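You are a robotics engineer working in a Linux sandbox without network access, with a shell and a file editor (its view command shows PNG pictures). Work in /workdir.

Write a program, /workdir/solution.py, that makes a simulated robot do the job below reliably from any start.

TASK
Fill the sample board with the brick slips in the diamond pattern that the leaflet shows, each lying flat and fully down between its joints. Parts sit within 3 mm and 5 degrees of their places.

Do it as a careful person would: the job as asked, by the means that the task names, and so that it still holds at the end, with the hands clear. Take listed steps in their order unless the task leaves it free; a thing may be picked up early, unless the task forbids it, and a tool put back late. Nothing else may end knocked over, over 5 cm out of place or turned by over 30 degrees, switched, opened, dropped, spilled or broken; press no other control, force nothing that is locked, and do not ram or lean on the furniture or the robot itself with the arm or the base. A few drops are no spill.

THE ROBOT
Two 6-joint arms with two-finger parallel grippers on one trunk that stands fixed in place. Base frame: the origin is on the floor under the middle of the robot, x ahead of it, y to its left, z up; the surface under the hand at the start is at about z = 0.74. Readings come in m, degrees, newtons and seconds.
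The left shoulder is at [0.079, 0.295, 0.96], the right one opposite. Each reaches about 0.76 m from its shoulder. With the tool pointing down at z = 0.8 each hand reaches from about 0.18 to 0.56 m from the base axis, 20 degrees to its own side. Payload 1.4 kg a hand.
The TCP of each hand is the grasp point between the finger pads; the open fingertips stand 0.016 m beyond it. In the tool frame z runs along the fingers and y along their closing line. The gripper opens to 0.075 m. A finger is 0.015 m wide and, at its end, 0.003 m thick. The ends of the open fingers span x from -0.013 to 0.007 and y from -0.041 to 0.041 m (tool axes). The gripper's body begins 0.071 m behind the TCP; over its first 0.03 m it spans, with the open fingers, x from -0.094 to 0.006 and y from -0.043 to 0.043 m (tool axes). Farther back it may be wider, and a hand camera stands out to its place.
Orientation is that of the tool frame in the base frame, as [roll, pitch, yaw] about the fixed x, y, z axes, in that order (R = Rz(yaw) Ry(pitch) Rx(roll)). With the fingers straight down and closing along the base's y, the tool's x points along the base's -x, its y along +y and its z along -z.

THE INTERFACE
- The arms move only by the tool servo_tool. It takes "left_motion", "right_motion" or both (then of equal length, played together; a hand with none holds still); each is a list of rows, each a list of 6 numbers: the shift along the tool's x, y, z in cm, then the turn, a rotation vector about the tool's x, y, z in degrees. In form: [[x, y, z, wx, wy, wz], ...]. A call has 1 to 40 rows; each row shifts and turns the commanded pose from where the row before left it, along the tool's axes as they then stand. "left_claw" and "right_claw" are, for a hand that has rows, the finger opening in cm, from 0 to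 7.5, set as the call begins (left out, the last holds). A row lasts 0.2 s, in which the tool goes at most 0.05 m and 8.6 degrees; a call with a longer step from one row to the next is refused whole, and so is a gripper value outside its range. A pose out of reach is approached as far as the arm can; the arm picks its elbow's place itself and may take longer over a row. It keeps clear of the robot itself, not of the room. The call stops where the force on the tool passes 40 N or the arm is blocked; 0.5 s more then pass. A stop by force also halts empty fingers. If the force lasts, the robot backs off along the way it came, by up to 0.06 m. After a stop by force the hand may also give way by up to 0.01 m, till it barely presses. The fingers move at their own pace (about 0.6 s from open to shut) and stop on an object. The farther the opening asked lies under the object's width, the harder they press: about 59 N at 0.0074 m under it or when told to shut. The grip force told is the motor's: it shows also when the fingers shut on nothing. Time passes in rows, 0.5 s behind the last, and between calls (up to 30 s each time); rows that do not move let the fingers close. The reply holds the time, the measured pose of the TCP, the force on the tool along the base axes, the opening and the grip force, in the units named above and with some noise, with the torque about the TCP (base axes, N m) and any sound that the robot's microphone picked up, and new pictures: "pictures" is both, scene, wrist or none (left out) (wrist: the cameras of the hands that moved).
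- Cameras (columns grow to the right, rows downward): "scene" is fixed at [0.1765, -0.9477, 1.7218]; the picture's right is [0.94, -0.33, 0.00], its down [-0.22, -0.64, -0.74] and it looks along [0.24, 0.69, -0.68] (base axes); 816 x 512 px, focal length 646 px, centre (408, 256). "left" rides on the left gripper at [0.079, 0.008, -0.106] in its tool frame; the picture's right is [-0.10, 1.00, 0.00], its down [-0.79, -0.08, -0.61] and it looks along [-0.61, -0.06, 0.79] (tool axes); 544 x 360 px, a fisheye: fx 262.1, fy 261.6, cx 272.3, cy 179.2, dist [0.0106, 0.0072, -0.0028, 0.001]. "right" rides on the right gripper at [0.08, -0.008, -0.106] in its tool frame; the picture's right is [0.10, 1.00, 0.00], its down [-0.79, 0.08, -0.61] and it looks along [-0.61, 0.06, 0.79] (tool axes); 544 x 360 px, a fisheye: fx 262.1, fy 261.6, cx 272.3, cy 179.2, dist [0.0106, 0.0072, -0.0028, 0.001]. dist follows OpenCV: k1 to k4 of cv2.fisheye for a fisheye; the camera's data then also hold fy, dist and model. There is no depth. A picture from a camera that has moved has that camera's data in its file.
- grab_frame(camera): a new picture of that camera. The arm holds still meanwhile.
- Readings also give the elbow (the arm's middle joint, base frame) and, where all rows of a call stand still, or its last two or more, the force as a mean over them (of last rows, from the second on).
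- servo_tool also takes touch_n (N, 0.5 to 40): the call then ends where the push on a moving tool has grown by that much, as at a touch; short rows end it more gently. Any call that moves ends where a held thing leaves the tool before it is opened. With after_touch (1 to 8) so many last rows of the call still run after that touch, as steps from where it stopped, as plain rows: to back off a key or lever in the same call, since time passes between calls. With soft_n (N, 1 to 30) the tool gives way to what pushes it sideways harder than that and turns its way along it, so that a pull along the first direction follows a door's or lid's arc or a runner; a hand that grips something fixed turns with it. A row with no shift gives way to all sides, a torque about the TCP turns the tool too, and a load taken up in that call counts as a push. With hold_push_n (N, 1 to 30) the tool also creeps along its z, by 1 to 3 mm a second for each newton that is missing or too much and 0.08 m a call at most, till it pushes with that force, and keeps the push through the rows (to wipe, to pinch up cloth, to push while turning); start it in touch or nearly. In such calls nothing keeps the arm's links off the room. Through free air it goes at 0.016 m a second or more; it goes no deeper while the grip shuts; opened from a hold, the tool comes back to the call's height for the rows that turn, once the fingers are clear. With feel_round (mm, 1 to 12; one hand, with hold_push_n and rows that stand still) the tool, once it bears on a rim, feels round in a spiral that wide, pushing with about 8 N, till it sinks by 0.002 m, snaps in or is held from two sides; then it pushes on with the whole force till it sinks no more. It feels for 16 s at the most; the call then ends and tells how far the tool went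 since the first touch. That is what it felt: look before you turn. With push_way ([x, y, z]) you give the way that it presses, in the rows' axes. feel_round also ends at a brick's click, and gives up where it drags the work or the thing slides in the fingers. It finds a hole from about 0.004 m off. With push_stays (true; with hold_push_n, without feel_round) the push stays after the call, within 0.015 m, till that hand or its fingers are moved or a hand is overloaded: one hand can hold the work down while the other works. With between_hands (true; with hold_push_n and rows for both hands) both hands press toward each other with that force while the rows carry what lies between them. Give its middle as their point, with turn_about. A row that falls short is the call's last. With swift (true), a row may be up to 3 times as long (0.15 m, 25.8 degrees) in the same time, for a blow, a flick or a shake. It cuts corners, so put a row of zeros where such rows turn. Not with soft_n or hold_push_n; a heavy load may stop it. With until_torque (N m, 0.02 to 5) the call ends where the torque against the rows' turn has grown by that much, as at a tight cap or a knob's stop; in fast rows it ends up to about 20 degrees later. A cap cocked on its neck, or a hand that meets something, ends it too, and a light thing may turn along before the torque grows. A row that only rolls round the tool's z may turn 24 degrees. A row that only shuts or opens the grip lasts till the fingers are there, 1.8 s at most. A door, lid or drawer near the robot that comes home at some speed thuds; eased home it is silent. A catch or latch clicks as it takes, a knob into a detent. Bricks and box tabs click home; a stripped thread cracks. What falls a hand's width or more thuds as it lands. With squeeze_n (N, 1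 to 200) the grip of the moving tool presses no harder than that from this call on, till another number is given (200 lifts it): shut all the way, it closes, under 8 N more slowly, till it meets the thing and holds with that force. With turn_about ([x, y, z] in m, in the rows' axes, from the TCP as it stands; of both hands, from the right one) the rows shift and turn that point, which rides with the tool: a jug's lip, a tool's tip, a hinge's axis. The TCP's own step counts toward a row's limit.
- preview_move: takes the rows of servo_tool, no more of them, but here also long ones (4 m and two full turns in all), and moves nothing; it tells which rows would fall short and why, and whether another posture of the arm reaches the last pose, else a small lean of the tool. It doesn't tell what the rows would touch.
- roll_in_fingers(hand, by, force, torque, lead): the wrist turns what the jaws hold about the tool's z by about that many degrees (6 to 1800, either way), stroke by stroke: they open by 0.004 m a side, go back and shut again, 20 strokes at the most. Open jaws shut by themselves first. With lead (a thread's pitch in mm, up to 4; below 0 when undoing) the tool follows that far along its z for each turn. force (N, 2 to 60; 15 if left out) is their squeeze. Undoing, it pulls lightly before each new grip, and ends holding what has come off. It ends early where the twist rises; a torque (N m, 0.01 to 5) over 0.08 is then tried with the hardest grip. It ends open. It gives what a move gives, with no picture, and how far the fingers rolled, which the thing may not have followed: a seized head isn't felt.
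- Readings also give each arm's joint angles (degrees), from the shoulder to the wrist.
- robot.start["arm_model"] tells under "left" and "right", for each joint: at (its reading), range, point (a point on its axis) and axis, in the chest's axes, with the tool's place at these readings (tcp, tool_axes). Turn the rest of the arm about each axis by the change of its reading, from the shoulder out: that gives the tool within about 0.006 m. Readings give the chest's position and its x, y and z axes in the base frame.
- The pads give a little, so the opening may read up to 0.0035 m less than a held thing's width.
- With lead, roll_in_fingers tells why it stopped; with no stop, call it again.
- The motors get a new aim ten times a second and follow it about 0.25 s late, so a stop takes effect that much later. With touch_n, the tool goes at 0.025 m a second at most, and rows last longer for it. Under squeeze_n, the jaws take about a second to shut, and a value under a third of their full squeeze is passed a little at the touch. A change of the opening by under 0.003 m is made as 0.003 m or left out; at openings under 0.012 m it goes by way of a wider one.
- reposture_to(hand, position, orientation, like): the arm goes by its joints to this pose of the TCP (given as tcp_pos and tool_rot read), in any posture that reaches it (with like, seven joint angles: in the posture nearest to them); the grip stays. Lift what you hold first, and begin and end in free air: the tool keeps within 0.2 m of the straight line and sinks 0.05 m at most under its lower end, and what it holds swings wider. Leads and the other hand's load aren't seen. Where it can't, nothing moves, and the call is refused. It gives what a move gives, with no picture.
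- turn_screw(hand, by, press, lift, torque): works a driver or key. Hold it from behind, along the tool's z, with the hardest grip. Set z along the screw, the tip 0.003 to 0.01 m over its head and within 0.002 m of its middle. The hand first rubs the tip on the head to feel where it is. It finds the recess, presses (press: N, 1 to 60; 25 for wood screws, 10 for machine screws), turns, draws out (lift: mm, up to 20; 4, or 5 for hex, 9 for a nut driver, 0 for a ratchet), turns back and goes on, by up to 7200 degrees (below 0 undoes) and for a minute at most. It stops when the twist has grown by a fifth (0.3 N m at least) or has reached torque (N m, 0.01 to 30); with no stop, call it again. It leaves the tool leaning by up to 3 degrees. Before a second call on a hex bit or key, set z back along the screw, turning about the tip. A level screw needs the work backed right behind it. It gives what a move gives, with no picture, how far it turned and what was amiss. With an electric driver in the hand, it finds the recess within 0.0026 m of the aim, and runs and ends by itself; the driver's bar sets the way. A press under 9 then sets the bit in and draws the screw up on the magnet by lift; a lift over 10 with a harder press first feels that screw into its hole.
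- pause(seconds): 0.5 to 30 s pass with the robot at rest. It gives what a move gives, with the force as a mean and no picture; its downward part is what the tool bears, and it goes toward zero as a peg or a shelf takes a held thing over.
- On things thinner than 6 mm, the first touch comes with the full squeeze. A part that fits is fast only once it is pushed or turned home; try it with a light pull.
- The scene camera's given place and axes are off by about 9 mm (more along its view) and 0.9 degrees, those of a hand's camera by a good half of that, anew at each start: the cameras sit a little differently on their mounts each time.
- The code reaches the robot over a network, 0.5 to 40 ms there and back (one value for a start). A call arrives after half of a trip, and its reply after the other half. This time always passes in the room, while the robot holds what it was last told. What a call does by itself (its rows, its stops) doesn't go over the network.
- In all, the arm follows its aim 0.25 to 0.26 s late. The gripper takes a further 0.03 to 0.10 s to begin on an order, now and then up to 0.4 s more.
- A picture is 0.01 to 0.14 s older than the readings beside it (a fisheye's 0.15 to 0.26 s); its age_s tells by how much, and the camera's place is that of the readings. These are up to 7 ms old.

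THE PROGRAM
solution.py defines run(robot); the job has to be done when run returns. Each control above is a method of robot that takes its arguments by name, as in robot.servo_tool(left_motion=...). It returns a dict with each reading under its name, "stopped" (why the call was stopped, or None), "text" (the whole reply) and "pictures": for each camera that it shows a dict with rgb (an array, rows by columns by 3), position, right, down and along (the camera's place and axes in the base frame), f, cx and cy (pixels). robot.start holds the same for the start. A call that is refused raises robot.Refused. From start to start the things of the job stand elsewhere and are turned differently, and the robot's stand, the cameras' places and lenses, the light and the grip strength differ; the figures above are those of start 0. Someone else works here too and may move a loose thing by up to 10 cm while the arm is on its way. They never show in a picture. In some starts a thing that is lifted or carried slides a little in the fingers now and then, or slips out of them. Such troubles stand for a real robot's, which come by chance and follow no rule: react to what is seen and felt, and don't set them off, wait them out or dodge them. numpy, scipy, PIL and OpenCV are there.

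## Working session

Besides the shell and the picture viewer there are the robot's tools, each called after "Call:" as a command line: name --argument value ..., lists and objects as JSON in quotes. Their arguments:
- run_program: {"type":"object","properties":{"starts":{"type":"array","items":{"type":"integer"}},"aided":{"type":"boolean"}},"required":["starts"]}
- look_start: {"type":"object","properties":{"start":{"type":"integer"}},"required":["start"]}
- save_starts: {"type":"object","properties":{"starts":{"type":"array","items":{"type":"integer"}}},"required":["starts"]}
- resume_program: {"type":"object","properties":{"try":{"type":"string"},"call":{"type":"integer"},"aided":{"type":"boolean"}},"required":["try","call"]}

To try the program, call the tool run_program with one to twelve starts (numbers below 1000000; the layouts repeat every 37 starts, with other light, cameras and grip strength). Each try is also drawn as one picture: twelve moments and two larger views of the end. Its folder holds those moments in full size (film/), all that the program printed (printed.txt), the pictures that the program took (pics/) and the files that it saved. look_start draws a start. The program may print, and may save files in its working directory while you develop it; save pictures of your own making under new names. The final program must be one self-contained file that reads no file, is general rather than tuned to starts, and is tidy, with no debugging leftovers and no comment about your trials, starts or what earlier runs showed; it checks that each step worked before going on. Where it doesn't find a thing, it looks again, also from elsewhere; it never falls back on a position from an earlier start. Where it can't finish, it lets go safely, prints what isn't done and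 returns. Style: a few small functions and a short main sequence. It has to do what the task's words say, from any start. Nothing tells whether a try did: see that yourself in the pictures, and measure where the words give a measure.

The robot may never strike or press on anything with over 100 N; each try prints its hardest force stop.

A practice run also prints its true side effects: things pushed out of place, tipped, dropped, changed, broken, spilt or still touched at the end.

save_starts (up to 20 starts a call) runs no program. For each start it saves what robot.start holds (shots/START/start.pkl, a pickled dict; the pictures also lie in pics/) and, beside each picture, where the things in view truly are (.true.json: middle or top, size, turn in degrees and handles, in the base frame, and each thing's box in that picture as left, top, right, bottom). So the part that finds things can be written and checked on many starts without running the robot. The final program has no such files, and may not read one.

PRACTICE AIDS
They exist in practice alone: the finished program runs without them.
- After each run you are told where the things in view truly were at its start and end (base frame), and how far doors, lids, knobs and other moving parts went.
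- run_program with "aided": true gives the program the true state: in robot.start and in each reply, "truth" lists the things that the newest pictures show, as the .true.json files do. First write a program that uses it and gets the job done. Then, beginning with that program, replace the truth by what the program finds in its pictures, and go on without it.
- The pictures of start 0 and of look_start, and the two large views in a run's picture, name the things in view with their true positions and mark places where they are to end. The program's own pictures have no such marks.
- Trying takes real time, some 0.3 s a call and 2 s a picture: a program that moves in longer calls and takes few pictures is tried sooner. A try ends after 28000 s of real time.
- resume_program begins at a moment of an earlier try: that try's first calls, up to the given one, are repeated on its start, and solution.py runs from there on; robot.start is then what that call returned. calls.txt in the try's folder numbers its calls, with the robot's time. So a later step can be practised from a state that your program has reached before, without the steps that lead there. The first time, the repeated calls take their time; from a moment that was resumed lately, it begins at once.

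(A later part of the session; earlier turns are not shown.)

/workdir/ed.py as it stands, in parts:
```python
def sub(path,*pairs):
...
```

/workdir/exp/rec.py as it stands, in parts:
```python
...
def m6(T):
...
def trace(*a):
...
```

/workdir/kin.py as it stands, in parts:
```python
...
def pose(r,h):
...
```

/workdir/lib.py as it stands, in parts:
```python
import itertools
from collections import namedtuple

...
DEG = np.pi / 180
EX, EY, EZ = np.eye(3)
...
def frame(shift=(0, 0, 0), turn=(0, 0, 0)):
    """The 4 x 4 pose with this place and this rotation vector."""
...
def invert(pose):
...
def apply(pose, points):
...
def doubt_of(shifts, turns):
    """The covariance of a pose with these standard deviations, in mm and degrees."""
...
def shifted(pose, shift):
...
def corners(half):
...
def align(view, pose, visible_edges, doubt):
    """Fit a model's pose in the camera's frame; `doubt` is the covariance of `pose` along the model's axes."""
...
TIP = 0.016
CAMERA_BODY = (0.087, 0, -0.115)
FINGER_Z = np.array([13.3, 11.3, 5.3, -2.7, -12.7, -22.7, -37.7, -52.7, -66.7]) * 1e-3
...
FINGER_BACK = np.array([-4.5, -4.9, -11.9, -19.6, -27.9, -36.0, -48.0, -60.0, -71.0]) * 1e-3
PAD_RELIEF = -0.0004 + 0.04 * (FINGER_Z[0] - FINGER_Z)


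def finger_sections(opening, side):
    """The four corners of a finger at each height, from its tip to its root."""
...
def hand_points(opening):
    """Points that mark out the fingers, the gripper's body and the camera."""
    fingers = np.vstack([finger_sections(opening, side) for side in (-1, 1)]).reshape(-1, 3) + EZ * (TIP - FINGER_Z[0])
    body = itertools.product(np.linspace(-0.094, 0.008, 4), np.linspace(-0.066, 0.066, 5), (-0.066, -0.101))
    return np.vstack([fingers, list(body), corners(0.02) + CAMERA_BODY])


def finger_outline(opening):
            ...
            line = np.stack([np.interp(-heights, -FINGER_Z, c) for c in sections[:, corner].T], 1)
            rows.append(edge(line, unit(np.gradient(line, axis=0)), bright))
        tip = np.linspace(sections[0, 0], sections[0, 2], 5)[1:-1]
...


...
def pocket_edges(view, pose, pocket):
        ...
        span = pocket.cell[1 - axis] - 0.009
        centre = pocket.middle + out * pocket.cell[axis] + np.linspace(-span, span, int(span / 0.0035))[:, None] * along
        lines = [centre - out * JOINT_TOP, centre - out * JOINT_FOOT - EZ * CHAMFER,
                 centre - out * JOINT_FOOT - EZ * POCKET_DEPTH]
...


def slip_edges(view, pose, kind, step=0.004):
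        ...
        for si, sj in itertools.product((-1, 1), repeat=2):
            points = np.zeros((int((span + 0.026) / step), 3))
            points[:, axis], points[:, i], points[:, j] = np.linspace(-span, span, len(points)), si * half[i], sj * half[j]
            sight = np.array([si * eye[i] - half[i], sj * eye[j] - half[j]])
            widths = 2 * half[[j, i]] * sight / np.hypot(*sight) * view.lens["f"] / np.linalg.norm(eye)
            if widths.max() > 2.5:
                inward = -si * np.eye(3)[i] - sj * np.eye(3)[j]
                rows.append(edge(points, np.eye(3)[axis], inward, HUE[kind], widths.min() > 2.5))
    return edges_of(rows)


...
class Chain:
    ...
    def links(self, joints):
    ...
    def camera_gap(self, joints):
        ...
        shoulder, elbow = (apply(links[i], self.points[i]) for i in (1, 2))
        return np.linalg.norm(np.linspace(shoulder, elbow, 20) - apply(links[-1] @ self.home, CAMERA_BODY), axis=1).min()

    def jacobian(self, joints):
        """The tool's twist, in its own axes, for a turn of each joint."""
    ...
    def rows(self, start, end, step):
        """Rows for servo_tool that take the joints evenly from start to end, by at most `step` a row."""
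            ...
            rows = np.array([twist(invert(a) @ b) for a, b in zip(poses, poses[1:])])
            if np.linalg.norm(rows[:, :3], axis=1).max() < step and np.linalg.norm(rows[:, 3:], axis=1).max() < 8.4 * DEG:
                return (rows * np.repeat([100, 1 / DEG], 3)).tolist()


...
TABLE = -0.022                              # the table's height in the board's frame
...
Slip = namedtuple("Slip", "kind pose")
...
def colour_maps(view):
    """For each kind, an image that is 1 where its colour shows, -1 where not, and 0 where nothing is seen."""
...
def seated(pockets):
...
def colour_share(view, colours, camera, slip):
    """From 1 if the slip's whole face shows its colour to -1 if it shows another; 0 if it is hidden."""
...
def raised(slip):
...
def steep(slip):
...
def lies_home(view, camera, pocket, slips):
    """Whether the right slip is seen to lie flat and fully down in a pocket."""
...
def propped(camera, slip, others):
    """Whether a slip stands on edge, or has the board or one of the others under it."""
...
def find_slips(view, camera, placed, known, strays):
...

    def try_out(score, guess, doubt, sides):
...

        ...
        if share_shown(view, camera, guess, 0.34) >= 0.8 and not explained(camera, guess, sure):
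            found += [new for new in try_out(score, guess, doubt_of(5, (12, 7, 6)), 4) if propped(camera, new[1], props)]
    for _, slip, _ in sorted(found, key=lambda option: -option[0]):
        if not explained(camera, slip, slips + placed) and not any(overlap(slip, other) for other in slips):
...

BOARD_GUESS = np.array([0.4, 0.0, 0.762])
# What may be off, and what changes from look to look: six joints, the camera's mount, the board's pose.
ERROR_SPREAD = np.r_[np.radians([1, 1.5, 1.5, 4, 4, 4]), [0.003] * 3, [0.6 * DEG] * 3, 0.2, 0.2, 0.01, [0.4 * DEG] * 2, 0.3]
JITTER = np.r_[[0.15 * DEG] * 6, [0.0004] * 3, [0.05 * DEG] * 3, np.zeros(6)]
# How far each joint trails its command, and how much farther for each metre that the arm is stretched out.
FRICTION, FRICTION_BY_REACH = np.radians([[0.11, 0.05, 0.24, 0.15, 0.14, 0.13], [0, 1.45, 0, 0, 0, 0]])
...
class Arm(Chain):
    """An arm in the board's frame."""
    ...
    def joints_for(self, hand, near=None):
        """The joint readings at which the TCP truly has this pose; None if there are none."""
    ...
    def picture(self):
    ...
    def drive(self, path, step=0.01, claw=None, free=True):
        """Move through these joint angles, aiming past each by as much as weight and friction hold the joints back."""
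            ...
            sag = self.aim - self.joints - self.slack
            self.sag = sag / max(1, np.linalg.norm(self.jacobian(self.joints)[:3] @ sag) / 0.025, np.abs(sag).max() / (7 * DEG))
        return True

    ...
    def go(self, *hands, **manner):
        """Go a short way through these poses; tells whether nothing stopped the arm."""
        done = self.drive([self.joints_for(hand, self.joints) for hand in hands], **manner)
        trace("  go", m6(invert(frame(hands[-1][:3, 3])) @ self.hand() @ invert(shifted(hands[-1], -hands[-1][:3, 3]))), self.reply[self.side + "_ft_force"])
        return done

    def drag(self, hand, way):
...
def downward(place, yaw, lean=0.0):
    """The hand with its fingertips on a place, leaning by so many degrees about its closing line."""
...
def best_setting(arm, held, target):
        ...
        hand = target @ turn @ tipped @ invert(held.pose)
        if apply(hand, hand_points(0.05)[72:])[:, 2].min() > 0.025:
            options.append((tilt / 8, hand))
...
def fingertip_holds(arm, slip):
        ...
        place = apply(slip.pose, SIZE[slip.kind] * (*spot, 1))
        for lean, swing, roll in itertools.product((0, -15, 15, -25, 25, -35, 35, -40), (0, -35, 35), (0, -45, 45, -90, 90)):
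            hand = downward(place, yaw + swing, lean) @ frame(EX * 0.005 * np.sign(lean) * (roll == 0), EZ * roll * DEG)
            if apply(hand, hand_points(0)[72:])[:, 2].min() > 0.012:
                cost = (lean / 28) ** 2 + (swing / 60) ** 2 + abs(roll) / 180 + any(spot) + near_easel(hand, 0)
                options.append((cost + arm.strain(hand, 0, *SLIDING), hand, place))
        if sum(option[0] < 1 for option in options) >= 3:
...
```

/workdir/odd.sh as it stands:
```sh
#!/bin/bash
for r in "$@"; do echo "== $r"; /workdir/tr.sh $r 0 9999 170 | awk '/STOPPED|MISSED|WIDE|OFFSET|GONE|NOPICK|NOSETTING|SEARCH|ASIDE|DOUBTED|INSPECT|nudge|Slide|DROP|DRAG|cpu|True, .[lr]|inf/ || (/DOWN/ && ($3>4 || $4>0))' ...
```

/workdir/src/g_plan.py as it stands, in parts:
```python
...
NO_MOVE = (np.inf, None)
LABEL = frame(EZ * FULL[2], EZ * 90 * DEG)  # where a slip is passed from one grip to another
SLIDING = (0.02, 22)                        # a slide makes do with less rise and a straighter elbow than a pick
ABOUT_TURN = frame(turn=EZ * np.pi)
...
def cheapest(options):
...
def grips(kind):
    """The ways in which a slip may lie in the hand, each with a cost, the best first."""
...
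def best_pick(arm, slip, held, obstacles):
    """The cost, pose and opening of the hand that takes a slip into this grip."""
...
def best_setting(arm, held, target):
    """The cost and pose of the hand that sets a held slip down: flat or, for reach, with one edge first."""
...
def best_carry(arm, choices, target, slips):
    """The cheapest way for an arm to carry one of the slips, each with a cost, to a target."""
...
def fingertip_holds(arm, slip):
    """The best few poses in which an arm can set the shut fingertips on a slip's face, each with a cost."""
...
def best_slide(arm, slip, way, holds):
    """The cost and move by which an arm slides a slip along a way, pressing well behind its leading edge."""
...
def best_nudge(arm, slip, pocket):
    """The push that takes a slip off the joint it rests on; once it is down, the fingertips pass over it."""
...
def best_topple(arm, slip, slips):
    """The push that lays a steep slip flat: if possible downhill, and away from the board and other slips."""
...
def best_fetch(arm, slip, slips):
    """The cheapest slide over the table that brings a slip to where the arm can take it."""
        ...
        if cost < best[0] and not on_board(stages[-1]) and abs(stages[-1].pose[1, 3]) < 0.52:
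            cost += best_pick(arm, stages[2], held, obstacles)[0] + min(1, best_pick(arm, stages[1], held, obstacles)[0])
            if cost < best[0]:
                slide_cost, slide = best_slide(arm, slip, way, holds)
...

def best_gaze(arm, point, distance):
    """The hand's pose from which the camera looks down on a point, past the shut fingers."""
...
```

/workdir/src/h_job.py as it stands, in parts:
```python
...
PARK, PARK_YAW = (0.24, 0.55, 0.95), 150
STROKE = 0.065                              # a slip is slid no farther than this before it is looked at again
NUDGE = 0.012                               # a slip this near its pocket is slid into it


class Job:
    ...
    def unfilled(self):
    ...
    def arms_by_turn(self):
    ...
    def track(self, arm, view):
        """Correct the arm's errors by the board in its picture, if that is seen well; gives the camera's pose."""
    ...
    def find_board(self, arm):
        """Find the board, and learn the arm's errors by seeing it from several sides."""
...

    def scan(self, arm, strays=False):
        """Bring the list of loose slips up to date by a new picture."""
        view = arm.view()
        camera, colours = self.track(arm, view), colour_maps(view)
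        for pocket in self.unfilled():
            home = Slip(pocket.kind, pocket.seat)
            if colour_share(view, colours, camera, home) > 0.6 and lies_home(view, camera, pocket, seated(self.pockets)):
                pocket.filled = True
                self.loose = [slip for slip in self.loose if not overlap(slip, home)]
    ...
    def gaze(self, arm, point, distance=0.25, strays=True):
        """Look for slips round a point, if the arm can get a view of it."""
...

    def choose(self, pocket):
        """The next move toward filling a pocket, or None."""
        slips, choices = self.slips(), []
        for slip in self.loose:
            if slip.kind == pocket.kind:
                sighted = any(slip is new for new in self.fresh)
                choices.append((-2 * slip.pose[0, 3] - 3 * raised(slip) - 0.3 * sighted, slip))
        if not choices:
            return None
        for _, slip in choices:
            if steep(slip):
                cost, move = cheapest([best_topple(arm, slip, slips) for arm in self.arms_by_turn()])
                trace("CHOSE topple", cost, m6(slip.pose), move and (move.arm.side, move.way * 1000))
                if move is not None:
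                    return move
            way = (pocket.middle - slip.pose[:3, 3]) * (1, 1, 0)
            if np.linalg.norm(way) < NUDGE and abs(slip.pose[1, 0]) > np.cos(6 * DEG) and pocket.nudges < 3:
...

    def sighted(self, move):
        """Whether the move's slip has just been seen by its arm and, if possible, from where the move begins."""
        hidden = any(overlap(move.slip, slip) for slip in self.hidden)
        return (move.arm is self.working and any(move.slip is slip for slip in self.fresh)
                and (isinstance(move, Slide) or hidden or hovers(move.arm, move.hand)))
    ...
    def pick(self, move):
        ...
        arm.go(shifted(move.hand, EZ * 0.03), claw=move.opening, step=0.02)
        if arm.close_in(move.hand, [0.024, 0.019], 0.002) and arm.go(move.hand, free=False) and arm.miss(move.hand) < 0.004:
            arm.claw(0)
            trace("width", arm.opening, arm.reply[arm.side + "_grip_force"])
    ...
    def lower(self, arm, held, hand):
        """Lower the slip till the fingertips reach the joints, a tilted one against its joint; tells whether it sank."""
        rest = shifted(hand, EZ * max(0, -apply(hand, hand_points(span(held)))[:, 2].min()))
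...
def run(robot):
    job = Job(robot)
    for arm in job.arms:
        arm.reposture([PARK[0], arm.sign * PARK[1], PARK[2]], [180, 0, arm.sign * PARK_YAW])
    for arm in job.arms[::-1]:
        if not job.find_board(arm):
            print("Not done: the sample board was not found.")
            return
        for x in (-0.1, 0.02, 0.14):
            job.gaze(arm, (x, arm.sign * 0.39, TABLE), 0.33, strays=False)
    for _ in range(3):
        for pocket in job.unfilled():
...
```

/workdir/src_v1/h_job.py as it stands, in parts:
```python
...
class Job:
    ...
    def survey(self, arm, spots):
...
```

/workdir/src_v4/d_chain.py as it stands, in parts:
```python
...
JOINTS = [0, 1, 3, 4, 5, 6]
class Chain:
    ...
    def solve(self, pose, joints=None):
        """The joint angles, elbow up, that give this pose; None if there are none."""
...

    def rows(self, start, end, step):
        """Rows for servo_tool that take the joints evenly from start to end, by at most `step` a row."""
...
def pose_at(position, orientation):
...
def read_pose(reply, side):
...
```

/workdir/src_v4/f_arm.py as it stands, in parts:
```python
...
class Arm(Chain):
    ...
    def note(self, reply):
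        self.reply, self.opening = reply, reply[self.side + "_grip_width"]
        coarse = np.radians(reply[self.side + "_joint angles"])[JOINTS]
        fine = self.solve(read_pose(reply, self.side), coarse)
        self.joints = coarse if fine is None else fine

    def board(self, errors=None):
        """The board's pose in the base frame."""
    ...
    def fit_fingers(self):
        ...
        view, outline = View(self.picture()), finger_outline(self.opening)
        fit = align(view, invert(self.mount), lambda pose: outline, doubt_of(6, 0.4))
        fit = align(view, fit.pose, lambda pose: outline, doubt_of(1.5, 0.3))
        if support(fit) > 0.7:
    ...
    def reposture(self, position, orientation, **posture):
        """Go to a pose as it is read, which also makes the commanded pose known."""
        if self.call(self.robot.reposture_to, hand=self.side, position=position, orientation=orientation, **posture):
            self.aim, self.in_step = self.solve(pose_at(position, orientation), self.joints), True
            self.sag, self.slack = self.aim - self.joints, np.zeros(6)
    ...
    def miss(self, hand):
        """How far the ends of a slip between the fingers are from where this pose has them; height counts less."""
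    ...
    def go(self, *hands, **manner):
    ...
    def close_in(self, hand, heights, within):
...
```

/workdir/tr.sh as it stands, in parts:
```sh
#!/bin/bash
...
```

Call:
run_program --starts '[40,42,43,51]' --aided true

```text
start 40: the program ran to its end; ended at 1285 s after 641 calls; force stops 0; side effects: none; picture: runs/032_start40/film.png
truly, at the start (base frame, m): red brick slip middle [0.556, -0.21, 0.75], turned -97.0 degrees; yellow brick slip middle [0.342, 0.458, 0.75], turned -75.0 degrees; red brick slip middle [0.252, -0.367, 0.75], turned -74.0 degrees; red half slip middle [0.557, -0.355, 0.75], turned -7.0 degrees; grey brick slip middle [0.337, 0.326, 0.75], turned -88.0 degrees; grey brick slip middle [0.335, -0.2, 0.75], turned -90.0 degrees; red half slip middle [0.585, 0.427, 0.75], turned -60.0 degrees; grey brick slip middle [0.352, -0.37, 0.75], turned -87.0 degrees; grey brick slip middle [0.427, -0.23, 0.75], turned -93.0 degrees; red half slip middle [0.431, -0.365, 0.75], turned -94.0 degrees; grey brick slip middle [0.577, 0.304, 0.75], turned 111.0 degrees; grey brick slip middle [0.222, -0.215, 0.75], turned -73.0 degrees; red half slip middle [0.481, 0.432, 0.75], turned -100.0 degrees; red brick slip middle [0.453, 0.328, 0.75], turned -86.0 degrees; yellow brick slip middle [0.238, 0.32, 0.75], turned -62.0 degrees; red brick slip middle [0.216, 0.445, 0.75], turned -91.0 degrees
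truly, at the end (base frame, m): red brick slip middle [0.256, -0.059, 0.762], turned -90.0 degrees; yellow brick slip middle [0.495, 0.05, 0.762], turned -91.0 degrees; red brick slip middle [0.494, -0.059, 0.762], turned 90.0 degrees; red half slip middle [0.435, -0.087, 0.762], turned 90.0 degrees; grey brick slip middle [0.435, 0.105, 0.762], turned -90.0 degrees; grey brick slip middle [0.375, 0.16, 0.762], turned -90.0 degrees; red half slip middle [0.315, 0.187, 0.762], turned 90.0 degrees; grey brick slip middle [0.375, -0.059, 0.762], turned 90.0 degrees; grey brick slip middle [0.434, -0.004, 0.762], turned 90.0 degrees; red half slip middle [0.315, -0.087, 0.762], turned 89.0 degrees; grey brick slip middle [0.316, 0.105, 0.762], turned -90.0 degrees; grey brick slip middle [0.316, -0.005, 0.762], turned 90.0 degrees; red half slip middle [0.435, 0.187, 0.762], turned 90.0 degrees; red brick slip middle [0.495, 0.159, 0.762], turned -90.0 degrees; yellow brick slip middle [0.256, 0.049, 0.762], turned -90.0 degrees; red brick slip middle [0.255, 0.16, 0.762], turned 91.0 degrees

start 42: the program ran to its end; ended at 1212 s after 615 calls; force stops 0; side effects: none; picture: runs/032_start42/film.png
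truly, at the start (base frame, m): red brick slip middle [0.536, -0.329, 0.75], turned 133.0 degrees; yellow brick slip middle [0.33, 0.37, 0.75], turned -95.0 degrees; red brick slip middle [0.236, -0.489, 0.75], turned -120.0 degrees; red half slip middle [0.534, -0.441, 0.75], turned -87.0 degrees; grey brick slip middle [0.335, 0.211, 0.75], turned -95.0 degrees; grey brick slip middle [0.338, -0.309, 0.75], turned -103.0 degrees; red half slip middle [0.533, 0.307, 0.75], turned -121.0 degrees; grey brick slip middle [0.338, -0.481, 0.75], turned -101.0 degrees; grey brick slip middle [0.434, -0.311, 0.75], turned -80.0 degrees; red half slip middle [0.436, -0.431, 0.75], turned -118.0 degrees; grey brick slip middle [0.498, 0.202, 0.75], turned -100.0 degrees; grey brick slip middle [0.216, -0.308, 0.75], turned -89.0 degrees; red half slip middle [0.409, 0.309, 0.75], turned -75.0 degrees; red brick slip middle [0.412, 0.209, 0.75], turned -96.0 degrees; yellow brick slip middle [0.229, 0.209, 0.75], turned -90.0 degrees; red brick slip middle [0.222, 0.353, 0.75], turned -98.0 degrees
truly, at the end (base frame, m): red brick slip middle [0.495, -0.16, 0.762], turned 90.0 degrees; yellow brick slip middle [0.254, -0.051, 0.762], turned -90.0 degrees; red brick slip middle [0.255, -0.16, 0.762], turned -90.0 degrees; red half slip middle [0.436, -0.188, 0.762], turned -90.0 degrees; grey brick slip middle [0.376, 0.059, 0.762], turned -90.0 degrees; grey brick slip middle [0.315, -0.105, 0.762], turned 90.0 degrees; red half slip middle [0.435, 0.087, 0.762], turned 91.0 degrees; grey brick slip middle [0.375, -0.161, 0.762], turned -90.0 degrees; grey brick slip middle [0.436, -0.104, 0.762], turned 90.0 degrees; red half slip middle [0.315, -0.188, 0.762],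 turned -90.0 degrees; grey brick slip middle [0.435, 0.004, 0.762], turned -90.0 degrees; grey brick slip middle [0.315, 0.005, 0.762], turned 90.0 degrees; red half slip middle [0.315, 0.087, 0.762], turned -90.0 degrees; red brick slip middle [0.496, 0.059, 0.762], turned -90.0 degrees; yellow brick slip middle [0.496, -0.051, 0.762], turned -90.0 degrees; red brick slip middle [0.254, 0.059, 0.762], turned -90.0 degrees

start 43: the program ran to its end; ended at 1413 s after 635 calls; force stops 0; side effects: none; picture: runs/032_start43/film.png
truly, at the start (base frame, m): red brick slip middle [0.522, -0.254, 0.75], turned -68.0 degrees; yellow brick slip middle [0.338, 0.436, 0.75], turned -100.0 degrees; red brick slip middle [0.252, -0.424, 0.75], turned -86.0 degrees; red half slip middle [0.604, -0.372, 0.75], turned -68.0 degrees; grey brick slip middle [0.345, 0.303, 0.75], turned -80.0 degrees; grey brick slip middle [0.337, -0.254, 0.75], turned -94.0 degrees; red half slip middle [0.505, 0.341, 0.75], turned -85.0 degrees; grey brick slip middle [0.344, -0.375, 0.75], turned -83.0 degrees; grey brick slip middle [0.428, -0.277, 0.75], turned -84.0 degrees; red half slip middle [0.509, -0.401, 0.75], turned -99.0 degrees; grey brick slip middle [0.589, 0.222, 0.75], turned -88.0 degrees; grey brick slip middle [0.241, -0.28, 0.75], turned -104.0 degrees; red half slip middle [0.441, 0.413, 0.75], turned -108.0 degrees; red brick slip middle [0.433, 0.266, 0.75], turned -89.0 degrees; yellow brick slip middle [0.228, 0.264, 0.75], turned -99.0 degrees; red brick slip middle [0.244, 0.402, 0.75], turned -108.0 degrees
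truly, at the end (base frame, m): red brick slip middle [0.494, -0.109, 0.762], turned -90.0 degrees; yellow brick slip middle [0.494, -0.001, 0.762], turned 90.0 degrees; red brick slip middle [0.255, -0.109, 0.762], turned 90.0 degrees; red half slip middle [0.315, 0.137, 0.762], turned 90.0 degrees; grey brick slip middle [0.435, 0.055, 0.762], turned -90.0 degrees; grey brick slip middle [0.375, 0.111, 0.762], turned 90.0 degrees; red half slip middle [0.435, 0.137, 0.762], turned -90.0 degrees; grey brick slip middle [0.375, -0.11, 0.762], turned 90.0 degrees; grey brick slip middle [0.434, -0.055, 0.762], turned 90.0 degrees; red half slip middle [0.436, -0.138, 0.762], turned 90.0 degrees; grey brick slip middle [0.316, 0.055, 0.762], turned -90.0 degrees; grey brick slip middle [0.315, -0.055, 0.762], turned -90.0 degrees; red half slip middle [0.314, -0.138, 0.762], turned 90.0 degrees; red brick slip middle [0.496, 0.11, 0.762], turned -90.0 degrees; yellow brick slip middle [0.256, 0.0, 0.762], turned 90.0 degrees; red brick slip middle [0.255, 0.109, 0.762], turned 90.0 degrees

start 51: the program ran to its end; ended at 1305 s after 601 calls; force stops 0; side effects: none; picture: runs/032_start51/film.png
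truly, at the start (base frame, m): red brick slip middle [0.625, -0.1, 0.75], turned -108.0 degrees; yellow brick slip middle [0.343, 0.496, 0.75], turned -87.0 degrees; red brick slip middle [0.251, -0.323, 0.75], turned -105.0 degrees; red half slip middle [0.635, -0.204, 0.75], turned -129.0 degrees; grey brick slip middle [0.341, 0.348, 0.75], turned -90.0 degrees; grey brick slip middle [0.341, -0.172, 0.75], turned -91.0 degrees; red half slip middle [0.516, 0.493, 0.75], turned -79.0 degrees; grey brick slip middle [0.339, -0.292, 0.75], turned -81.0 degrees; grey brick slip middle [0.456, -0.153, 0.75], turned -87.0 degrees; red half slip middle [0.428, -0.267, 0.75], turned -102.0 degrees; grey brick slip middle [0.522, 0.373, 0.75], turned -99.0 degrees; grey brick slip middle [0.228, -0.163, 0.75], turned -108.0 degrees; red half slip middle [0.437, 0.518, 0.75], turned -91.0 degrees; red brick slip middle [0.42, 0.354, 0.75], turned -92.0 degrees; yellow brick slip middle [0.245, 0.354, 0.75], turned -103.0 degrees; red brick slip middle [0.264, 0.53, 0.75], turned -76.0 degrees
truly, at the end (base frame, m): red brick slip middle [0.256, 0.21, 0.762], turned -90.0 degrees; yellow brick slip middle [0.495, 0.1, 0.762], turned 90.0 degrees; red brick slip middle [0.254, -0.01, 0.762], turned -90.0 degrees; red half slip middle [0.315, 0.238, 0.762], turned -89.0 degrees; grey brick slip middle [0.434, 0.154, 0.762], turned -90.0 degrees; grey brick slip middle [0.374, 0.21, 0.762], turned -90.0 degrees; red half slip middle [0.435, 0.237, 0.762], turned -90.0 degrees; grey brick slip middle [0.315, 0.046, 0.762], turned 90.0 degrees; grey brick slip middle [0.375, -0.01, 0.762], turned 90.0 degrees; red half slip middle [0.435, -0.037, 0.762], turned 90.0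 degrees; grey brick slip middle [0.434, 0.045, 0.762], turned -90.0 degrees; grey brick slip middle [0.315, 0.155, 0.762], turned -91.0 degrees; red half slip middle [0.315, -0.038, 0.762], turned 90.0 degrees; red brick slip middle [0.496, -0.01, 0.762], turned 90.0 degrees; yellow brick slip middle [0.255, 0.099, 0.762], turned 90.0 degrees; red brick slip middle [0.494, 0.21, 0.762], turned 90.0 degrees
```

```bash
cd /workdir && ls runs/032_start40; cat runs/032_start*/printed.txt | head -20; ./odd.sh 032_start40 032_start42 032_start43 032_start51 | grep -v "DROP\|GONE" | cut -c1-140; grep -c topple runs/032*/trace.txt; python an39.py 032_start40 032_start42 032_start43 032_start51 | cut -c1-100 | grep -v " 180 v"
```

```text
calls.txt
film
film.png
log.pkl
pics
printed.txt
solution.py
st.pkl
trace.txt
== 032_start40
 58 ASIDE
210 NOPICK
261 DOWN 5.937 0 [ 0.1 -0.1 0. ]
272 CHOSE nudge 0.000 [-0.5 3. -0. ] (True, ([ 0. , 17.1, 0. ]))
359 WIDE 0.611 257 [-1.8 -1.1 -1.7 0.2 0.1 0.3]
403 CHOSE grey 3 3.787 ('Slide', False, 'left', ([202.5, 252.2, -10.4, -0.1, -0. , 110.4]))
403 ASIDE
406 CHOSE grey 3 3.787 ('Slide', False, 'left', ([203. , 252.7, -11.7, 0.2, -0.4, 110.6]))
410 DRAG [-6.8 0.7 1.4 -0.4 -1.2 -0.2] [-22.6 60.4 -1.5] [-22.2 53.6 0. ] [3.5, -3.4, 6.6]
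489 NOPICK
587 CHOSE red 4 3.313 ('Slide', False, 'left', ([-158. , 395.7, -12.7, -0. , 0. , 89.4]))
587 ASIDE
590 CHOSE red 4 3.287 ('Slide', False, 'left', ([-157.5, 397. , -11.2, 0.1, -0.1, 89.4]))
594 DRAG [-1.4 -1.4 -0.1 0.4 -0.5 -0.1] [59.9 -0.1 -0.3] [ 58. 0. 0.] [-5.5, -0.4, 9.2]
603 NOPICK
628 INSPECT
642 cpu 180.393
== 032_start42
 70 WIDE 0.597 305 [ 0.1 -0.1 -0.3 0.1 0. -0.2]
 85 STOPPED stopped in row 6 (right hand): the held thing left the tool; the commanded pose is now the measured one []
400 CHOSE grey 3 3.287 ('Slide', False, 'right', ([-159.8, -258.7, -13.7, -0.4, -0.1, 90.7]))
400 ASIDE
402 CHOSE grey 3 3.287 ('Slide', False, 'right', ([-159. , -258.1, -12.4, 0.1, -0. , 91.5]))
406 DRAG [-4.4 0.1 0.3 -0.5 -0.6 -0.1] [62.2 -0.1 -1.4] [ 58. 0. 0.] [-4.5, -0.5, 8.0]
570 CHOSE red 4 2.925 ('Slide', False, 'left', ([-158.5, 403.8, -12.2, -0.1, 0.3, 81.8]))
574 DRAG [-8.8 -0.6 1.1 -0.2 -1.6 -0.1] [66. 2.2 -3.3] [ 58. 0. 0.] [-4.9, 0.6, 7.5]
600 INSPECT
613 DOUBTED grey 2 -0.110
616 cpu 157.091
== 032_start43
422 CHOSE grey 3 4.897 ('Slide', False, 'left', ([221. , 225.6, -13. , -0. , -0. , 89.7]))
422 ASIDE
425 CHOSE grey 3 4.897 ('Slide', False, 'left', ([220.8, 221.6, -13.4, -0.3, 0.1, 88.1]))
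430 DRAG [ 4.3 -5.8 0.5 1.3 1. -0.5] [-50.3 50.9 -2.9] [-46. 46. 0.] [3.1, -2.6, 5.6]
433 CHOSE grey 3 3.787 ('Slide', False, 'left', ([196.9, 253.3, -14. , -0. , -0.6, 88. ]))
437 DRAG [-1.3 5. 1. -0.5 0. 0.4] [-58. 23.9 -2.3] [-53.6 22.2 0. ] [5.2, -1.2, 8.5]
622 INSPECT
636 cpu 184.951
== 032_start51
174 STOPPED stopped in row 7 (left hand): the held thing left the tool; the commanded pose is now the measured one []
363 DOWN 8.704 0 [ 0. 0.1 0. ]
442 CHOSE half 3 8.466 ('Slide', False, 'right', ([ 254.3, -304.6, -13.3, 0.2, 0.1, 50.3]))
442 ASIDE
445 CHOSE half 3 8.556 ('Slide', False, 'right', ([ 257.3, -305.9, -12.6, -0.2, -0.1, 50.2]))
449 DRAG [ -0.4 -11.4 -0. 2.1 -0.1 -0.1] [-70.2 -27. -4.8] [-60.1 -24.9 0. ] [3.4, 1.9, 6.9]
540 CHOSE red 4 8.032 ('Slide', False, 'right', ([ 246.6, -201.6, -12. , -0.3, -0. , 72. ]))
540 ASIDE
542 CHOSE red 4 8.551 ('Slide', False, 'right', ([ 250.6, -198.4, -13.5, -0.2, -0.5, 72. ]))
546 DRAG [ 8.5 6.5 0.2 -1.2 1.4 0.9] [-27.6 -70. -3. ] [-24.9 -60.1 0. ] [1.8, 4.3, 5.1]
549 CHOSE red 4 6.522 ('Slide', False, 'right', ([ 234.4, -249.5, -13.6, -0.1, -0.2, 72.1]))
557 DRAG [-5. 38.6 12.3 -7.1 -1.2 -0. ] [-99.2 -4.1 -21.9] [-65. 0. 0.] [4.3, 0.2, 4.1]
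560 CHOSE red 4 5.632 ('Slide', False, 'right', ([ 210.6, -248.5, -13.8, -0. , -0.2, 72.4]))
564 DRAG [ 0.8 7.6 1.2 -1.1 0.3 0.6] [-66. -27.4 -4.3] [-60.1 -24.9 0. ] [4.5, 2.5, 7.7]
590 INSPECT
602 cpu 210.173
runs/032_start40/trace.txt:0
runs/032_start42/trace.txt:1
runs/032_start43/trace.txt:4
runs/032_start51/trace.txt:0
start40 yellow [133. 185.  13.] -85.0 31 views 52 60 5 known [58]
start40 red [ 127. -172.   14.] 71.0 0 views 104 108 3 known [108]
start40 red [119. 145.   9.] -89.0 11 views 152 154 2 known []
start40 grey [ 46. 218.   3.] -85.0 17 views 234 242 5 known [242]
start40 grey [60. 51.  6.] -89.0 7 views 272 272 1 known []
start42 yellow [-98. 226.   2.] -83.0 17 views 51 55 3 known [55]
start42 red [ 118. -176.   14.] 90.0 0 views 111 113 2 known [113]
start42 red [114. 146.  13.] -91.0 2 views 156 160 3 known [160]
start42 grey [ 62. 227.   2.] -83.0 16 views 223 229 4 known [229]
start42 half [  63. -211.    0.] 89.0 90 views 275 277 2 known []
start43 yellow [138. 235.   3.] 147.0 90 views 51 55 3 known []
start43 yellow [130. 220.   3.] 146.0 48 views 63 63 1 known []
start43 yellow [141. 238.   3.] 146.0 90 views 71 71 1 known []
start43 yellow [130. 222.   2.] 148.0 43 views 79 79 1 known []
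start43 red [ 128. -145.   13.] 90.0 2 views 133 137 3 known [137]
start43 red [120. 136.   8.] -89.0 10 views 182 186 3 known [186]
start43 grey [ 45. 196.   8.] -90.0 25 views 256 262 4 known [262]
start51 yellow [ 91. 235.   8.] 170.0 0 views 50 56 4 known [56]
start51 red [ 91. 155.  13.] -146.0 2 views 96 102 4 known [102]
start51 red [108. 160.  14.] 106.0 3 views 143 147 3 known [147]
```

```bash
cd /workdir && for r in "203 210" "483 489" "597 603"; do set -- $r; awk -v a=$1 -v b=$2 '$1>=a && $1<=b' runs/032_start40/trace.txt | sed 's/array//g; s/  */ /g' | grep -v "board\|scan" | cut -c1-130; echo; done; ./tr.sh 032_start42 600 616 120 | grep -v "4 0.[89]\|4 1.0"; ./tr.sh 032_start43 50 100 140 | grep CHOSE
```

```text
205 CHOSE grey 1 -0.757 ('Carry', False, 'left', ([-21.7, 268.7, -13.8, -0. , 0. , 91.9]))
206 go [-1.7 0.8 -0.3 0.3 0.1 -0.5] [-0.9, 0.0, 0.3]
207 go [ 3.3 0.5 0.4 0. -0.5 0. ] [-1.8, 0.5, -0.2]
208 go [-2.8 -0.1 -0.8 0.1 0.5 0.3] [-0.4, 0.1, 0.2]
209 go [-0.3 0.5 -0.2 -0.1 0.1 0. ] [0.8, -0.4, 0.1]
210 go [ 3.4 -0.4 11.1 0.3 -0.6 -0.1] [-2.7, -1.3, 10.4]
210 NOPICK

484 CHOSE half 3 -0.469 ('Carry', False, 'left', ([213.8, 378.1, -9.6, 0.4, -0.4, 120.8]))
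485 go [-1.8 -1.5 -5.8 -0.6 0.6 0.1] [1.0, 1.2, -0.3]
486 go [ 0.5 -0.8 6.4 -0.2 -0.4 -0. ] [-0.8, -0.7, -0.6]
487 go [ 2.2 1.1 2.7 0.6 -0.7 -0.1] [-0.1, 0.1, 0.0]
488 go [-0.6 1. -3.5 -0.1 0.6 0.1] [1.2, 1.1, 0.5]
489 go [-3.3 -1.6 -5.3 -0.2 0.7 -0. ] [1.3, 0.8, -1.2]
489 NOPICK

597 CHOSE red 4 -0.076 ('Carry', False, 'left', ([-111.8, 393.9, -11.3, 0.2, -0. , 87.5]))
599 CHOSE red 4 -0.577 ('Carry', False, 'left', ([-111.6, 392.8, -10.8, 0.3, -0.3, 87.5]))
600 go [-1.6 -0.2 -0.6 0.1 -0.1 -0.4] [-0.6, 0.3, 2.1]
601 go [-1.8 -1.4 -1.3 -0.3 0.5 -0.1] [-0.6, -0.1, 0.4]
602 go [-1.1 -0.3 0.2 -0.6 0.3 0.2] [-0.3, -0.3, 1.2]
603 go [ 3. 2.6 1.1 0.6 -0.5 -0.1] [0.6, 0.5, 1.0]
603 NOPICK

600 INSPECT
613 DOUBTED grey 2 -0.110
615 scan 0 []
616 cpu 157.091
 55 CHOSE topple 1.979 [ 138.1 235.4 2.1 32.1 108.6 107.5] ('left', ([-21.6, -32.7, 0. ]))
 63 CHOSE topple 0.074 [ 129.8 221.1 2. 19.1 62.6 133.9] ('left', ([ 29.6, 43.7, 0. ]))
 71 CHOSE topple 1.971 [ 141.7 237.9 2.2 32.4 108.4 107. ] ('left', ([-21.9, -32.5, 0. ]))
 79 CHOSE topple -0.249 [ 131.2 222.6 1.9 14.2 53. 139.4] ('left', ([ 28.5, 47.1, 0. ]))
 88 CHOSE yellow 0 0.154 ('Carry', False, 'left', ([140.5, 243.5, -11.2, 0.2, 0.4, 143.6]))
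 90 CHOSE yellow 0 -0.070 ('Carry', False, 'left', ([139.2, 242.8, -12.4, -0.5, 0.2, 144.1]))
```

```bash
cd /workdir && cat > /tmp/e7.py <<'EOF'
import sys; sys.path.insert(0,'/workdir')
from ed import sub
sub('a_geom.py','''import itertools
from collections''','''"""Fill the sample board with brick slips in the leaflet's diamond pattern.

The arms' readings are too rough for the pockets, so everything is done in the board's own frame: each picture of a
hand's camera is fitted to the board's joints, and each arm learns its errors from these fits. Slips are found by
colour and outline. Each one is picked, measured in the fingers, lowered into its pocket and checked in a picture.
"""
import itertools
from collections''')
sub('c_models.py',
'''PAD_RELIEF = -0.0004 + 0.04 * (FINGER_Z[0] - FINGER_Z)
''','''PAD_RELIEF = -0.0004 + 0.04 * (FINGER_Z[0] - FINGER_Z)
BODY_POINTS = np.vstack([corners(0.02) + CAMERA_BODY, *itertools.product(
    np.linspace(-0.094, 0.008, 4), np.linspace(-0.066, 0.066, 5), (-0.066, -0.101))])
''',
'''    fingers = np.vstack([finger_sections(opening, side) for side in (-1, 1)]).reshape(-1, 3) + EZ * (TIP - FINGER_Z[0])
    body = itertools.product(np.linspace(-0.094, 0.008, 4), np.linspace(-0.066, 0.066, 5), (-0.066, -0.101))
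    return np.vstack([fingers, list(body), corners(0.02) + CAMERA_BODY])
''','''    fingers = np.vstack([finger_sections(opening, side) for side in (-1, 1)]).reshape(-1, 3)
    return np.vstack([fingers + EZ * (TIP - FINGER_Z[0]), BODY_POINTS])
''',
'''            points = np.zeros((int((span + 0.026) / step), 3))
            points[:, axis], points[:, i], points[:, j] = np.linspace(-span, span, len(points)), si * half[i], sj * half[j]
''','''            inward = -si * np.eye(3)[i] - sj * np.eye(3)[j]
            points = np.linspace(-span, span, int((span + 0.026) / step))[:, None] * np.eye(3)[axis] - inward * half
''',
'''                inward = -si * np.eye(3)[i] - sj * np.eye(3)[j]
                rows.append''','''                rows.append''',
'''        centre = pocket.middle + out * pocket.cell[axis] + np.linspace(-span, span, int(span / 0.0035))[:, None] * along
''','''        steps = np.linspace(-span, span, int(span / 0.0035))[:, None]
        centre = pocket.middle + out * pocket.cell[axis] + steps * along
''')
sub('d_chain.py',
'''        return np.linalg.norm(np.linspace(shoulder, elbow, 20) - apply(links[-1] @ self.home, CAMERA_BODY), axis=1).min()
''','''        camera = apply(links[-1] @ self.home, CAMERA_BODY)
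        return np.linalg.norm(np.linspace(shoulder, elbow, 20) - camera, axis=1).min()
''',
'''            if np.linalg.norm(rows[:, :3], axis=1).max() < step and np.linalg.norm(rows[:, 3:], axis=1).max() < 8.4 * DEG:
''','''            if (np.linalg.norm(rows.reshape(-1, 2, 3), axis=2) < (step, 8.4 * DEG)).all():
''')
sub('e_finding.py',
'''            found += [new for new in try_out(score, guess, doubt_of(5, (12, 7, 6)), 4) if propped(camera, new[1], props)]
''','''            fitted = try_out(score, guess, doubt_of(5, (12, 7, 6)), 4)
            found += [option for option in fitted if propped(camera, option[1], props)]
''')
sub('f_arm.py',
'''BOARD_GUESS = np.array([0.4, 0.0, 0.762])
''','''BOARD_GUESS = np.array([0.4, 0.0, 0.74 - TABLE])    # where to look first: on the table, within both arms' reach
''',
'''ERROR_SPREAD = np.r_[np.radians([1, 1.5, 1.5, 4, 4, 4]), [0.003] * 3, [0.6 * DEG] * 3, 0.2, 0.2, 0.01, [0.4 * DEG] * 2, 0.3]
''','''ERROR_SPREAD = np.r_[np.radians([1, 1.5, 1.5, 4, 4, 4]), [0.003] * 3, [0.6 * DEG] * 3,
                     0.2, 0.2, 0.01, [0.4 * DEG] * 2, 0.3]
''',
'''            self.sag = sag / max(1, np.linalg.norm(self.jacobian(self.joints)[:3] @ sag) / 0.025, np.abs(sag).max() / (7 * DEG))
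''','''            droop = np.linalg.norm(self.jacobian(self.joints)[:3] @ sag)
            self.sag = sag / max(1, droop / 0.025, np.abs(sag).max() / (7 * DEG))
''',
'''        done = self.drive([self.joints_for(hand, self.joints) for hand in hands], **manner)
        trace("  go", m6(invert(frame(hands[-1][:3, 3])) @ self.hand() @ invert(shifted(hands[-1], -hands[-1][:3, 3]))), self.reply[self.side + "_ft_force"])
        return done
''','''        return self.drive([self.joints_for(hand, self.joints) for hand in hands], **manner)
''')
s=open('/workdir/src/g_plan.py').read()
s=s.replace('apply(hand, hand_points(0.05)[72:])','apply(hand, BODY_POINTS)').replace('apply(hand, hand_points(0)[72:])','apply(hand, BODY_POINTS)')
open('/workdir/src/g_plan.py','w').write(s)
sub('g_plan.py',
'''        for lean, swing, roll in itertools.product((0, -15, 15, -25, 25, -35, 35, -40), (0, -35, 35), (0, -45, 45, -90, 90)):
            hand = downward(place, yaw + swing, lean) @ frame(EX * 0.005 * np.sign(lean) * (roll == 0), EZ * roll * DEG)
''','''        for lean, swing, roll in itertools.product((0, -15, 15, -25, 25, -35, 35, -40), (0, -35, 35),
                                                   (0, -45, 45, -90, 90)):
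            rolled = frame(EX * 0.005 * np.sign(lean) * (roll == 0), EZ * roll * DEG)
            hand = downward(place, yaw + swing, lean) @ rolled
''')
EOF
python /tmp/e7.py && cat >> exp/rec.py <<'EOF'
_go=Arm.go
def _g(self,*hands,**k):
    done=_go(self,*hands,**k)
    trace("  go", m6(invert(frame(hands[-1][:3, 3])) @ self.hand() @ invert(shifted(hands[-1], -hands[-1][:3, 3]))), self.reply[self.side + "_ft_force"])
    return done
Arm.go=_g
EOF
cat > final.sh <<'EOF'
#!/bin/bash
cd /workdir; ./build.sh; grep -v '^ *trace(' lib.py > solution.py; python lint.py solution.py
EOF
cat > lint.py <<'EOF'
import ast,sys,builtins
src=open(sys.argv[1]).read();t=ast.parse(src)
for i,l in enumerate(src.split('\n'),1):
    if len(l)>120 or l!=l.rstrip():print('long',i,len(l),l.strip()[:60])
loads={n.id for n in ast.walk(t) if isinstance(n,ast.Name) and isinstance(n.ctx,ast.Load)}|{n.attr for n in ast.walk(t) if isinstance(n,ast.Attribute) and isinstance(n.ctx,ast.Load)}
defs=set(dir(builtins))
for n in ast.walk(t):
    if isinstance(n,(ast.FunctionDef,ast.ClassDef)):
        defs.add(n.name)
        if n.name not in loads and n.name not in('run','__init__'):print('unused def',n.name)
    if isinstance(n,ast.Name) and isinstance(n.ctx,ast.Store):defs.add(n.id)
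    if isinstance(n,ast.arg):defs.add(n.arg)
    if isinstance(n,ast.alias):defs.add(n.asname or n.name)
    if isinstance(n,ast.ExceptHandler):defs.add(n.name)
    if isinstance(n,ast.Attribute) and isinstance(n.ctx,ast.Store) and n.attr not in loads:print('unused attr',n.attr)
    if isinstance(n,ast.FunctionDef):
        L={m.id for m in ast.walk(n) if isinstance(m,ast.Name) and isinstance(m.ctx,ast.Load)}
        for m in ast.walk(n):
            name=m.id if isinstance(m,ast.Name) and isinstance(m.ctx,ast.Store) else m.arg if isinstance(m,ast.arg) else None
            if name and name not in L and name not in('_','self'):print('unused local',n.name,name)
        if n.end_lineno-n.lineno>24:print('big',n.name,n.end_lineno-n.lineno+1)
for n in t.body:
    if isinstance(n,ast.Assign):
        for m in ast.walk(n):
            if isinstance(m,ast.Name) and isinstance(m.ctx,ast.Store) and m.id not in loads:print('unused global',m.id)
for n in ast.walk(t):
    if isinstance(n,ast.Name) and n.id not in defs:print('undefined',n.id,n.lineno)
print(len(src.split('\n')),'lines')
EOF
chmod +x final.sh; ./final.sh
```

```text
long 1096 121 cost += best_pick(arm, stages[2], held, obstacles)[0] + min(
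long 1195 121 if colour_share(view, colours, camera, home) > 0.6 and lies_
long 1290 124 if arm.close_in(move.hand, [0.024, 0.019], 0.002) and arm.go
long 1309 121 """Lower the slip till the fingertips reach the joints, a ti
unused local fit_fingers pose
unused local fit_fingers pose
big choose 34
1428 lines
```

```bash
cd /workdir && cat > /tmp/e8.py <<'EOF'
import sys; sys.path.insert(0,'/workdir')
from ed import sub
s=open('/workdir/src/h_job.py').read()
a=s.index('    def choose(');b=s.index('    def sighted(')
s=s[:a]+'''    def choose(self, pocket):
        """The next move toward filling a pocket, or None; strays and far slips are taken first."""
        arms, slips = self.arms_by_turn(), self.slips()
        choices = [(-2 * slip.pose[0, 3] - 3 * raised(slip) - 0.3 * self.just_seen(slip), slip)
                   for slip in self.loose if slip.kind == pocket.kind]
        cost, move = cheapest([best_remedy(arms, slip, pocket, slips) for _, slip in choices])
        trace("CHOSE remedy", cost, m6(move.slip.pose), move.push, move.way * 1000) if move else None
        if choices and cost == np.inf:
            cost, move = best_delivery(arms, choices, pocket, slips)
            trace("CHOSE", pocket.kind, pocket.course, cost, move and (type(move).__name__, getattr(move, "target", 0) is LABEL, move.arm.side, m6(move.slip.pose)))
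        return move if cost < np.inf else None

    def just_seen(self, slip):
        return any(slip is new for new in self.fresh)

'''+s[b:]
open('/workdir/src/h_job.py','w').write(s)
sub('h_job.py',
'''NUDGE = 0.012                               # a slip this near its pocket is slid into it
''','',
'(move.arm is self.working and any(move.slip is slip for slip in self.fresh)','(move.arm is self.working and self.just_seen(move.slip)',
'''        camera, colours = self.track(arm, view), colour_maps(view)
        for pocket in self.unfilled():
            home = Slip(pocket.kind, pocket.seat)
            if colour_share(view, colours, camera, home) > 0.6 and lies_home(view, camera, pocket, seated(self.pockets)):
''','''        camera, colours = self.track(arm, view), colour_maps(view)
        for pocket in self.unfilled():
            home, placed = Slip(pocket.kind, pocket.seat), seated(self.pockets)
            if colour_share(view, colours, camera, home) > 0.6 and lies_home(view, camera, pocket, placed):
''',
'''        if arm.close_in(move.hand, [0.024, 0.019], 0.002) and arm.go(move.hand, free=False) and arm.miss(move.hand) < 0.004:
''','''        down = arm.close_in(move.hand, [0.024, 0.019], 0.002) and arm.go(move.hand, free=False)
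        if down and arm.miss(move.hand) < 0.004:
''',
'"""Lower the slip till the fingertips reach the joints, a tilted one against its joint; tells whether it sank."""',
'"""Lower the slip till the fingertips reach the joints, a tilted one low edge first; tells if it sank."""',
'''    def scan(self, arm, strays=False):''','''    def survey(self):
        """With each arm, find the board and then the slips on its side; tells whether both found the board."""
        for arm in self.arms:
            arm.reposture([PARK[0], arm.sign * PARK[1], PARK[2]], [180, 0, arm.sign * PARK_YAW])
        for arm in self.arms[::-1]:
            if not self.find_board(arm):
                return False
            for x in (-0.1, 0.02, 0.14):
                self.gaze(arm, (x, arm.sign * 0.39, TABLE), 0.33, strays=False)
        return True

    def scan(self, arm, strays=False):''',
'''    for arm in job.arms:
        arm.reposture([PARK[0], arm.sign * PARK[1], PARK[2]], [180, 0, arm.sign * PARK_YAW])
    for arm in job.arms[::-1]:
        if not job.find_board(arm):
            print("Not done: the sample board was not found.")
            return
        for x in (-0.1, 0.02, 0.14):
            job.gaze(arm, (x, arm.sign * 0.39, TABLE), 0.33, strays=False)
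''','''    if not job.survey():
        print("Not done: the sample board was not found.")
        return
''')
sub('g_plan.py',
'''SLIDING = (0.02, 22) ''','''NUDGE = 0.012                               # a slip this near its pocket is slid into it
SLIDING = (0.02, 22) ''',
'''            cost += best_pick(arm, stages[2], held, obstacles)[0] + min(1, best_pick(arm, stages[1], held, obstacles)[0])
''','''            early, late = (best_pick(arm, stage, held, obstacles)[0] for stage in stages[1:3])
            cost += late + min(1, early)
''',
'''def best_gaze(''','''def best_remedy(arms, slip, pocket, slips):
    """The move for a slip that stands steeply, or that lies nearly in its pocket."""
    way = (pocket.middle - slip.pose[:3, 3]) * (1, 1, 0)
    if steep(slip):
        return cheapest([best_topple(arm, slip, slips) for arm in arms])
    if np.linalg.norm(way) > NUDGE or abs(slip.pose[1, 0]) < np.cos(6 * DEG) or pocket.nudges >= 3:
        return NO_MOVE
    push = cheapest([best_nudge(arm, slip, pocket) for arm in arms])
    return push if push[1] else cheapest([best_slide(arm, slip, way, fingertip_holds(arm, slip)) for arm in arms])


def best_delivery(arms, choices, pocket, slips):
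    """The cheapest move that puts one of the slips into the pocket, or within better reach for that."""
    best = cheapest([best_carry(arm, choices, pocket.seat, slips) for arm in arms])
    off_label = [choice for choice in choices if np.linalg.norm(choice[1].pose[:2, 3]) > 0.02]
    for (extra, target), arm in itertools.product(((2.5, pocket.seat), (4, LABEL)), arms):
        if extra >= best[0] or not off_label:
            break
        if target is LABEL:
            cost, move = best_carry(arm, off_label, LABEL, slips)
            best = cheapest([best, (extra + cost, move)])
        reach = min(cost + best_setting(arm, held, target)[0] for cost, held in grips(pocket.kind)[:10])
        for _, slip in off_label:
            if extra + reach < best[0] and arm.sign * slip.pose[1, 3] > 0:
                cost, move = best_fetch(arm, slip, slips)
                best = cheapest([best, (extra + reach + cost + 2 * (target is LABEL), move)])
    return best


def best_gaze(''')
sub('f_arm.py',
'''        coarse = np.radians(reply[self.side + "_joint angles"])[JOINTS]
        fine = self.solve(read_pose(reply, self.side), coarse)
        self.joints = coarse if fine is None else fine
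''','''        self.joints = self.refine(np.radians(reply[self.side + "_joint angles"])[JOINTS], read_pose(reply, self.side))
''',
'self.aim, self.in_step = self.solve(pose_at(position, orientation), self.joints), True','self.aim, self.in_step = self.refine(self.joints, pose_at(position, orientation)), True',
'''        fit = align(view, invert(self.mount), lambda pose: outline, doubt_of(6, 0.4))
        fit = align(view, fit.pose, lambda pose: outline, doubt_of(1.5, 0.3))''','''        fit = align(view, invert(self.mount), lambda _: outline, doubt_of(6, 0.4))
        fit = align(view, fit.pose, lambda _: outline, doubt_of(1.5, 0.3))''')
sub('d_chain.py',
'''    def rows(self''','''    def refine(self, joints, pose):
        """Rough joint angles for a pose, made exact if possible."""
        exact = self.solve(pose, joints)
        return joints if exact is None else exact

    def rows(self''')
EOF
python /tmp/e8.py && ./final.sh; sed -i 's/|nudge|/|remedy|/' odd.sh; ./mk.sh; cat sim.py | head -30
```

```text
1446 lines
from dbg import *
import sys,lay,time,lib
np.set_printoptions(precision=0,suppress=True,linewidth=200)
B=pickle.load(open('boards.pkl','rb'))
def home(i):
    c=(B[i][0][:2]+B[i][1][:2])/2;return np.array([round((c[0]-.025)/.05)*.05+.025,round(c[1]/.05)*.05,.762])
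class R:pass
def sim(i,pos,seed):
    rng=np.random.default_rng(seed);r=R();r.start=load(i);job=Job(r)
    for a in job.arms:
        a.errors=np.r_[rng.normal(size=6)*np.radians([.7,.8,.8,2.5,2.5,2.5]),np.zeros(6),pos-BOARD_GUESS,0,0,0]
    job.loose=[Slip(KIND[t['name']],frame(np.array(t['centre'])-home(i),EZ*t['yaw']*DEG)) for t in lay.things(i)]
    notes=[]
    for p in job.pockets:
        for n in range(6):
            m=job.choose(p)
            if m is None:notes.append('FAIL %s%d y%.2f '%(p.kind,p.course,p.middle[1])+str([((s.pose[:2,3]+pos[:2])*1000,round(np.degrees(heading(s.pose)))) for s in job.loose if s.kind==p.kind]).replace('array',''));break
            job.take_off_list(m.slip);job.working=m.arm
            if isinstance(m,Slide):job.loose.append(Slip(m.slip.kind,shifted(m.slip.pose,m.way)));notes.append('s')
            elif m.target is LABEL:job.loose.append(Slip(m.slip.kind,LABEL));notes.append('L')
            else:p.filled=True;break
        else:notes.append('LOOP %s%d'%(p.kind,p.course))
    return ''.join(n if len(n)==1 else ' '+n+' ' for n in notes)
if __name__=='__main__':
    from multiprocessing import Pool
    POS=[(.325,-.1),(.325,-.05),(.325,0),(.325,.1),(.475,-.1),(.475,-.05),(.475,.1),(.425,.1),(.375,-.1)]
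    rng=np.random.default_rng(int(sys.argv[1]));jobs=[(int(rng.integers(20)),np.array([*p,.762]),int(rng.integers(1e6))) for p in POS for _ in range(int(sys.argv[2]))]
    with Pool(2) as P:
        for j,o in zip(jobs,P.starmap(sim,jobs,1)):print(j[0],j[1][:2]*1000,j[2],o)
```

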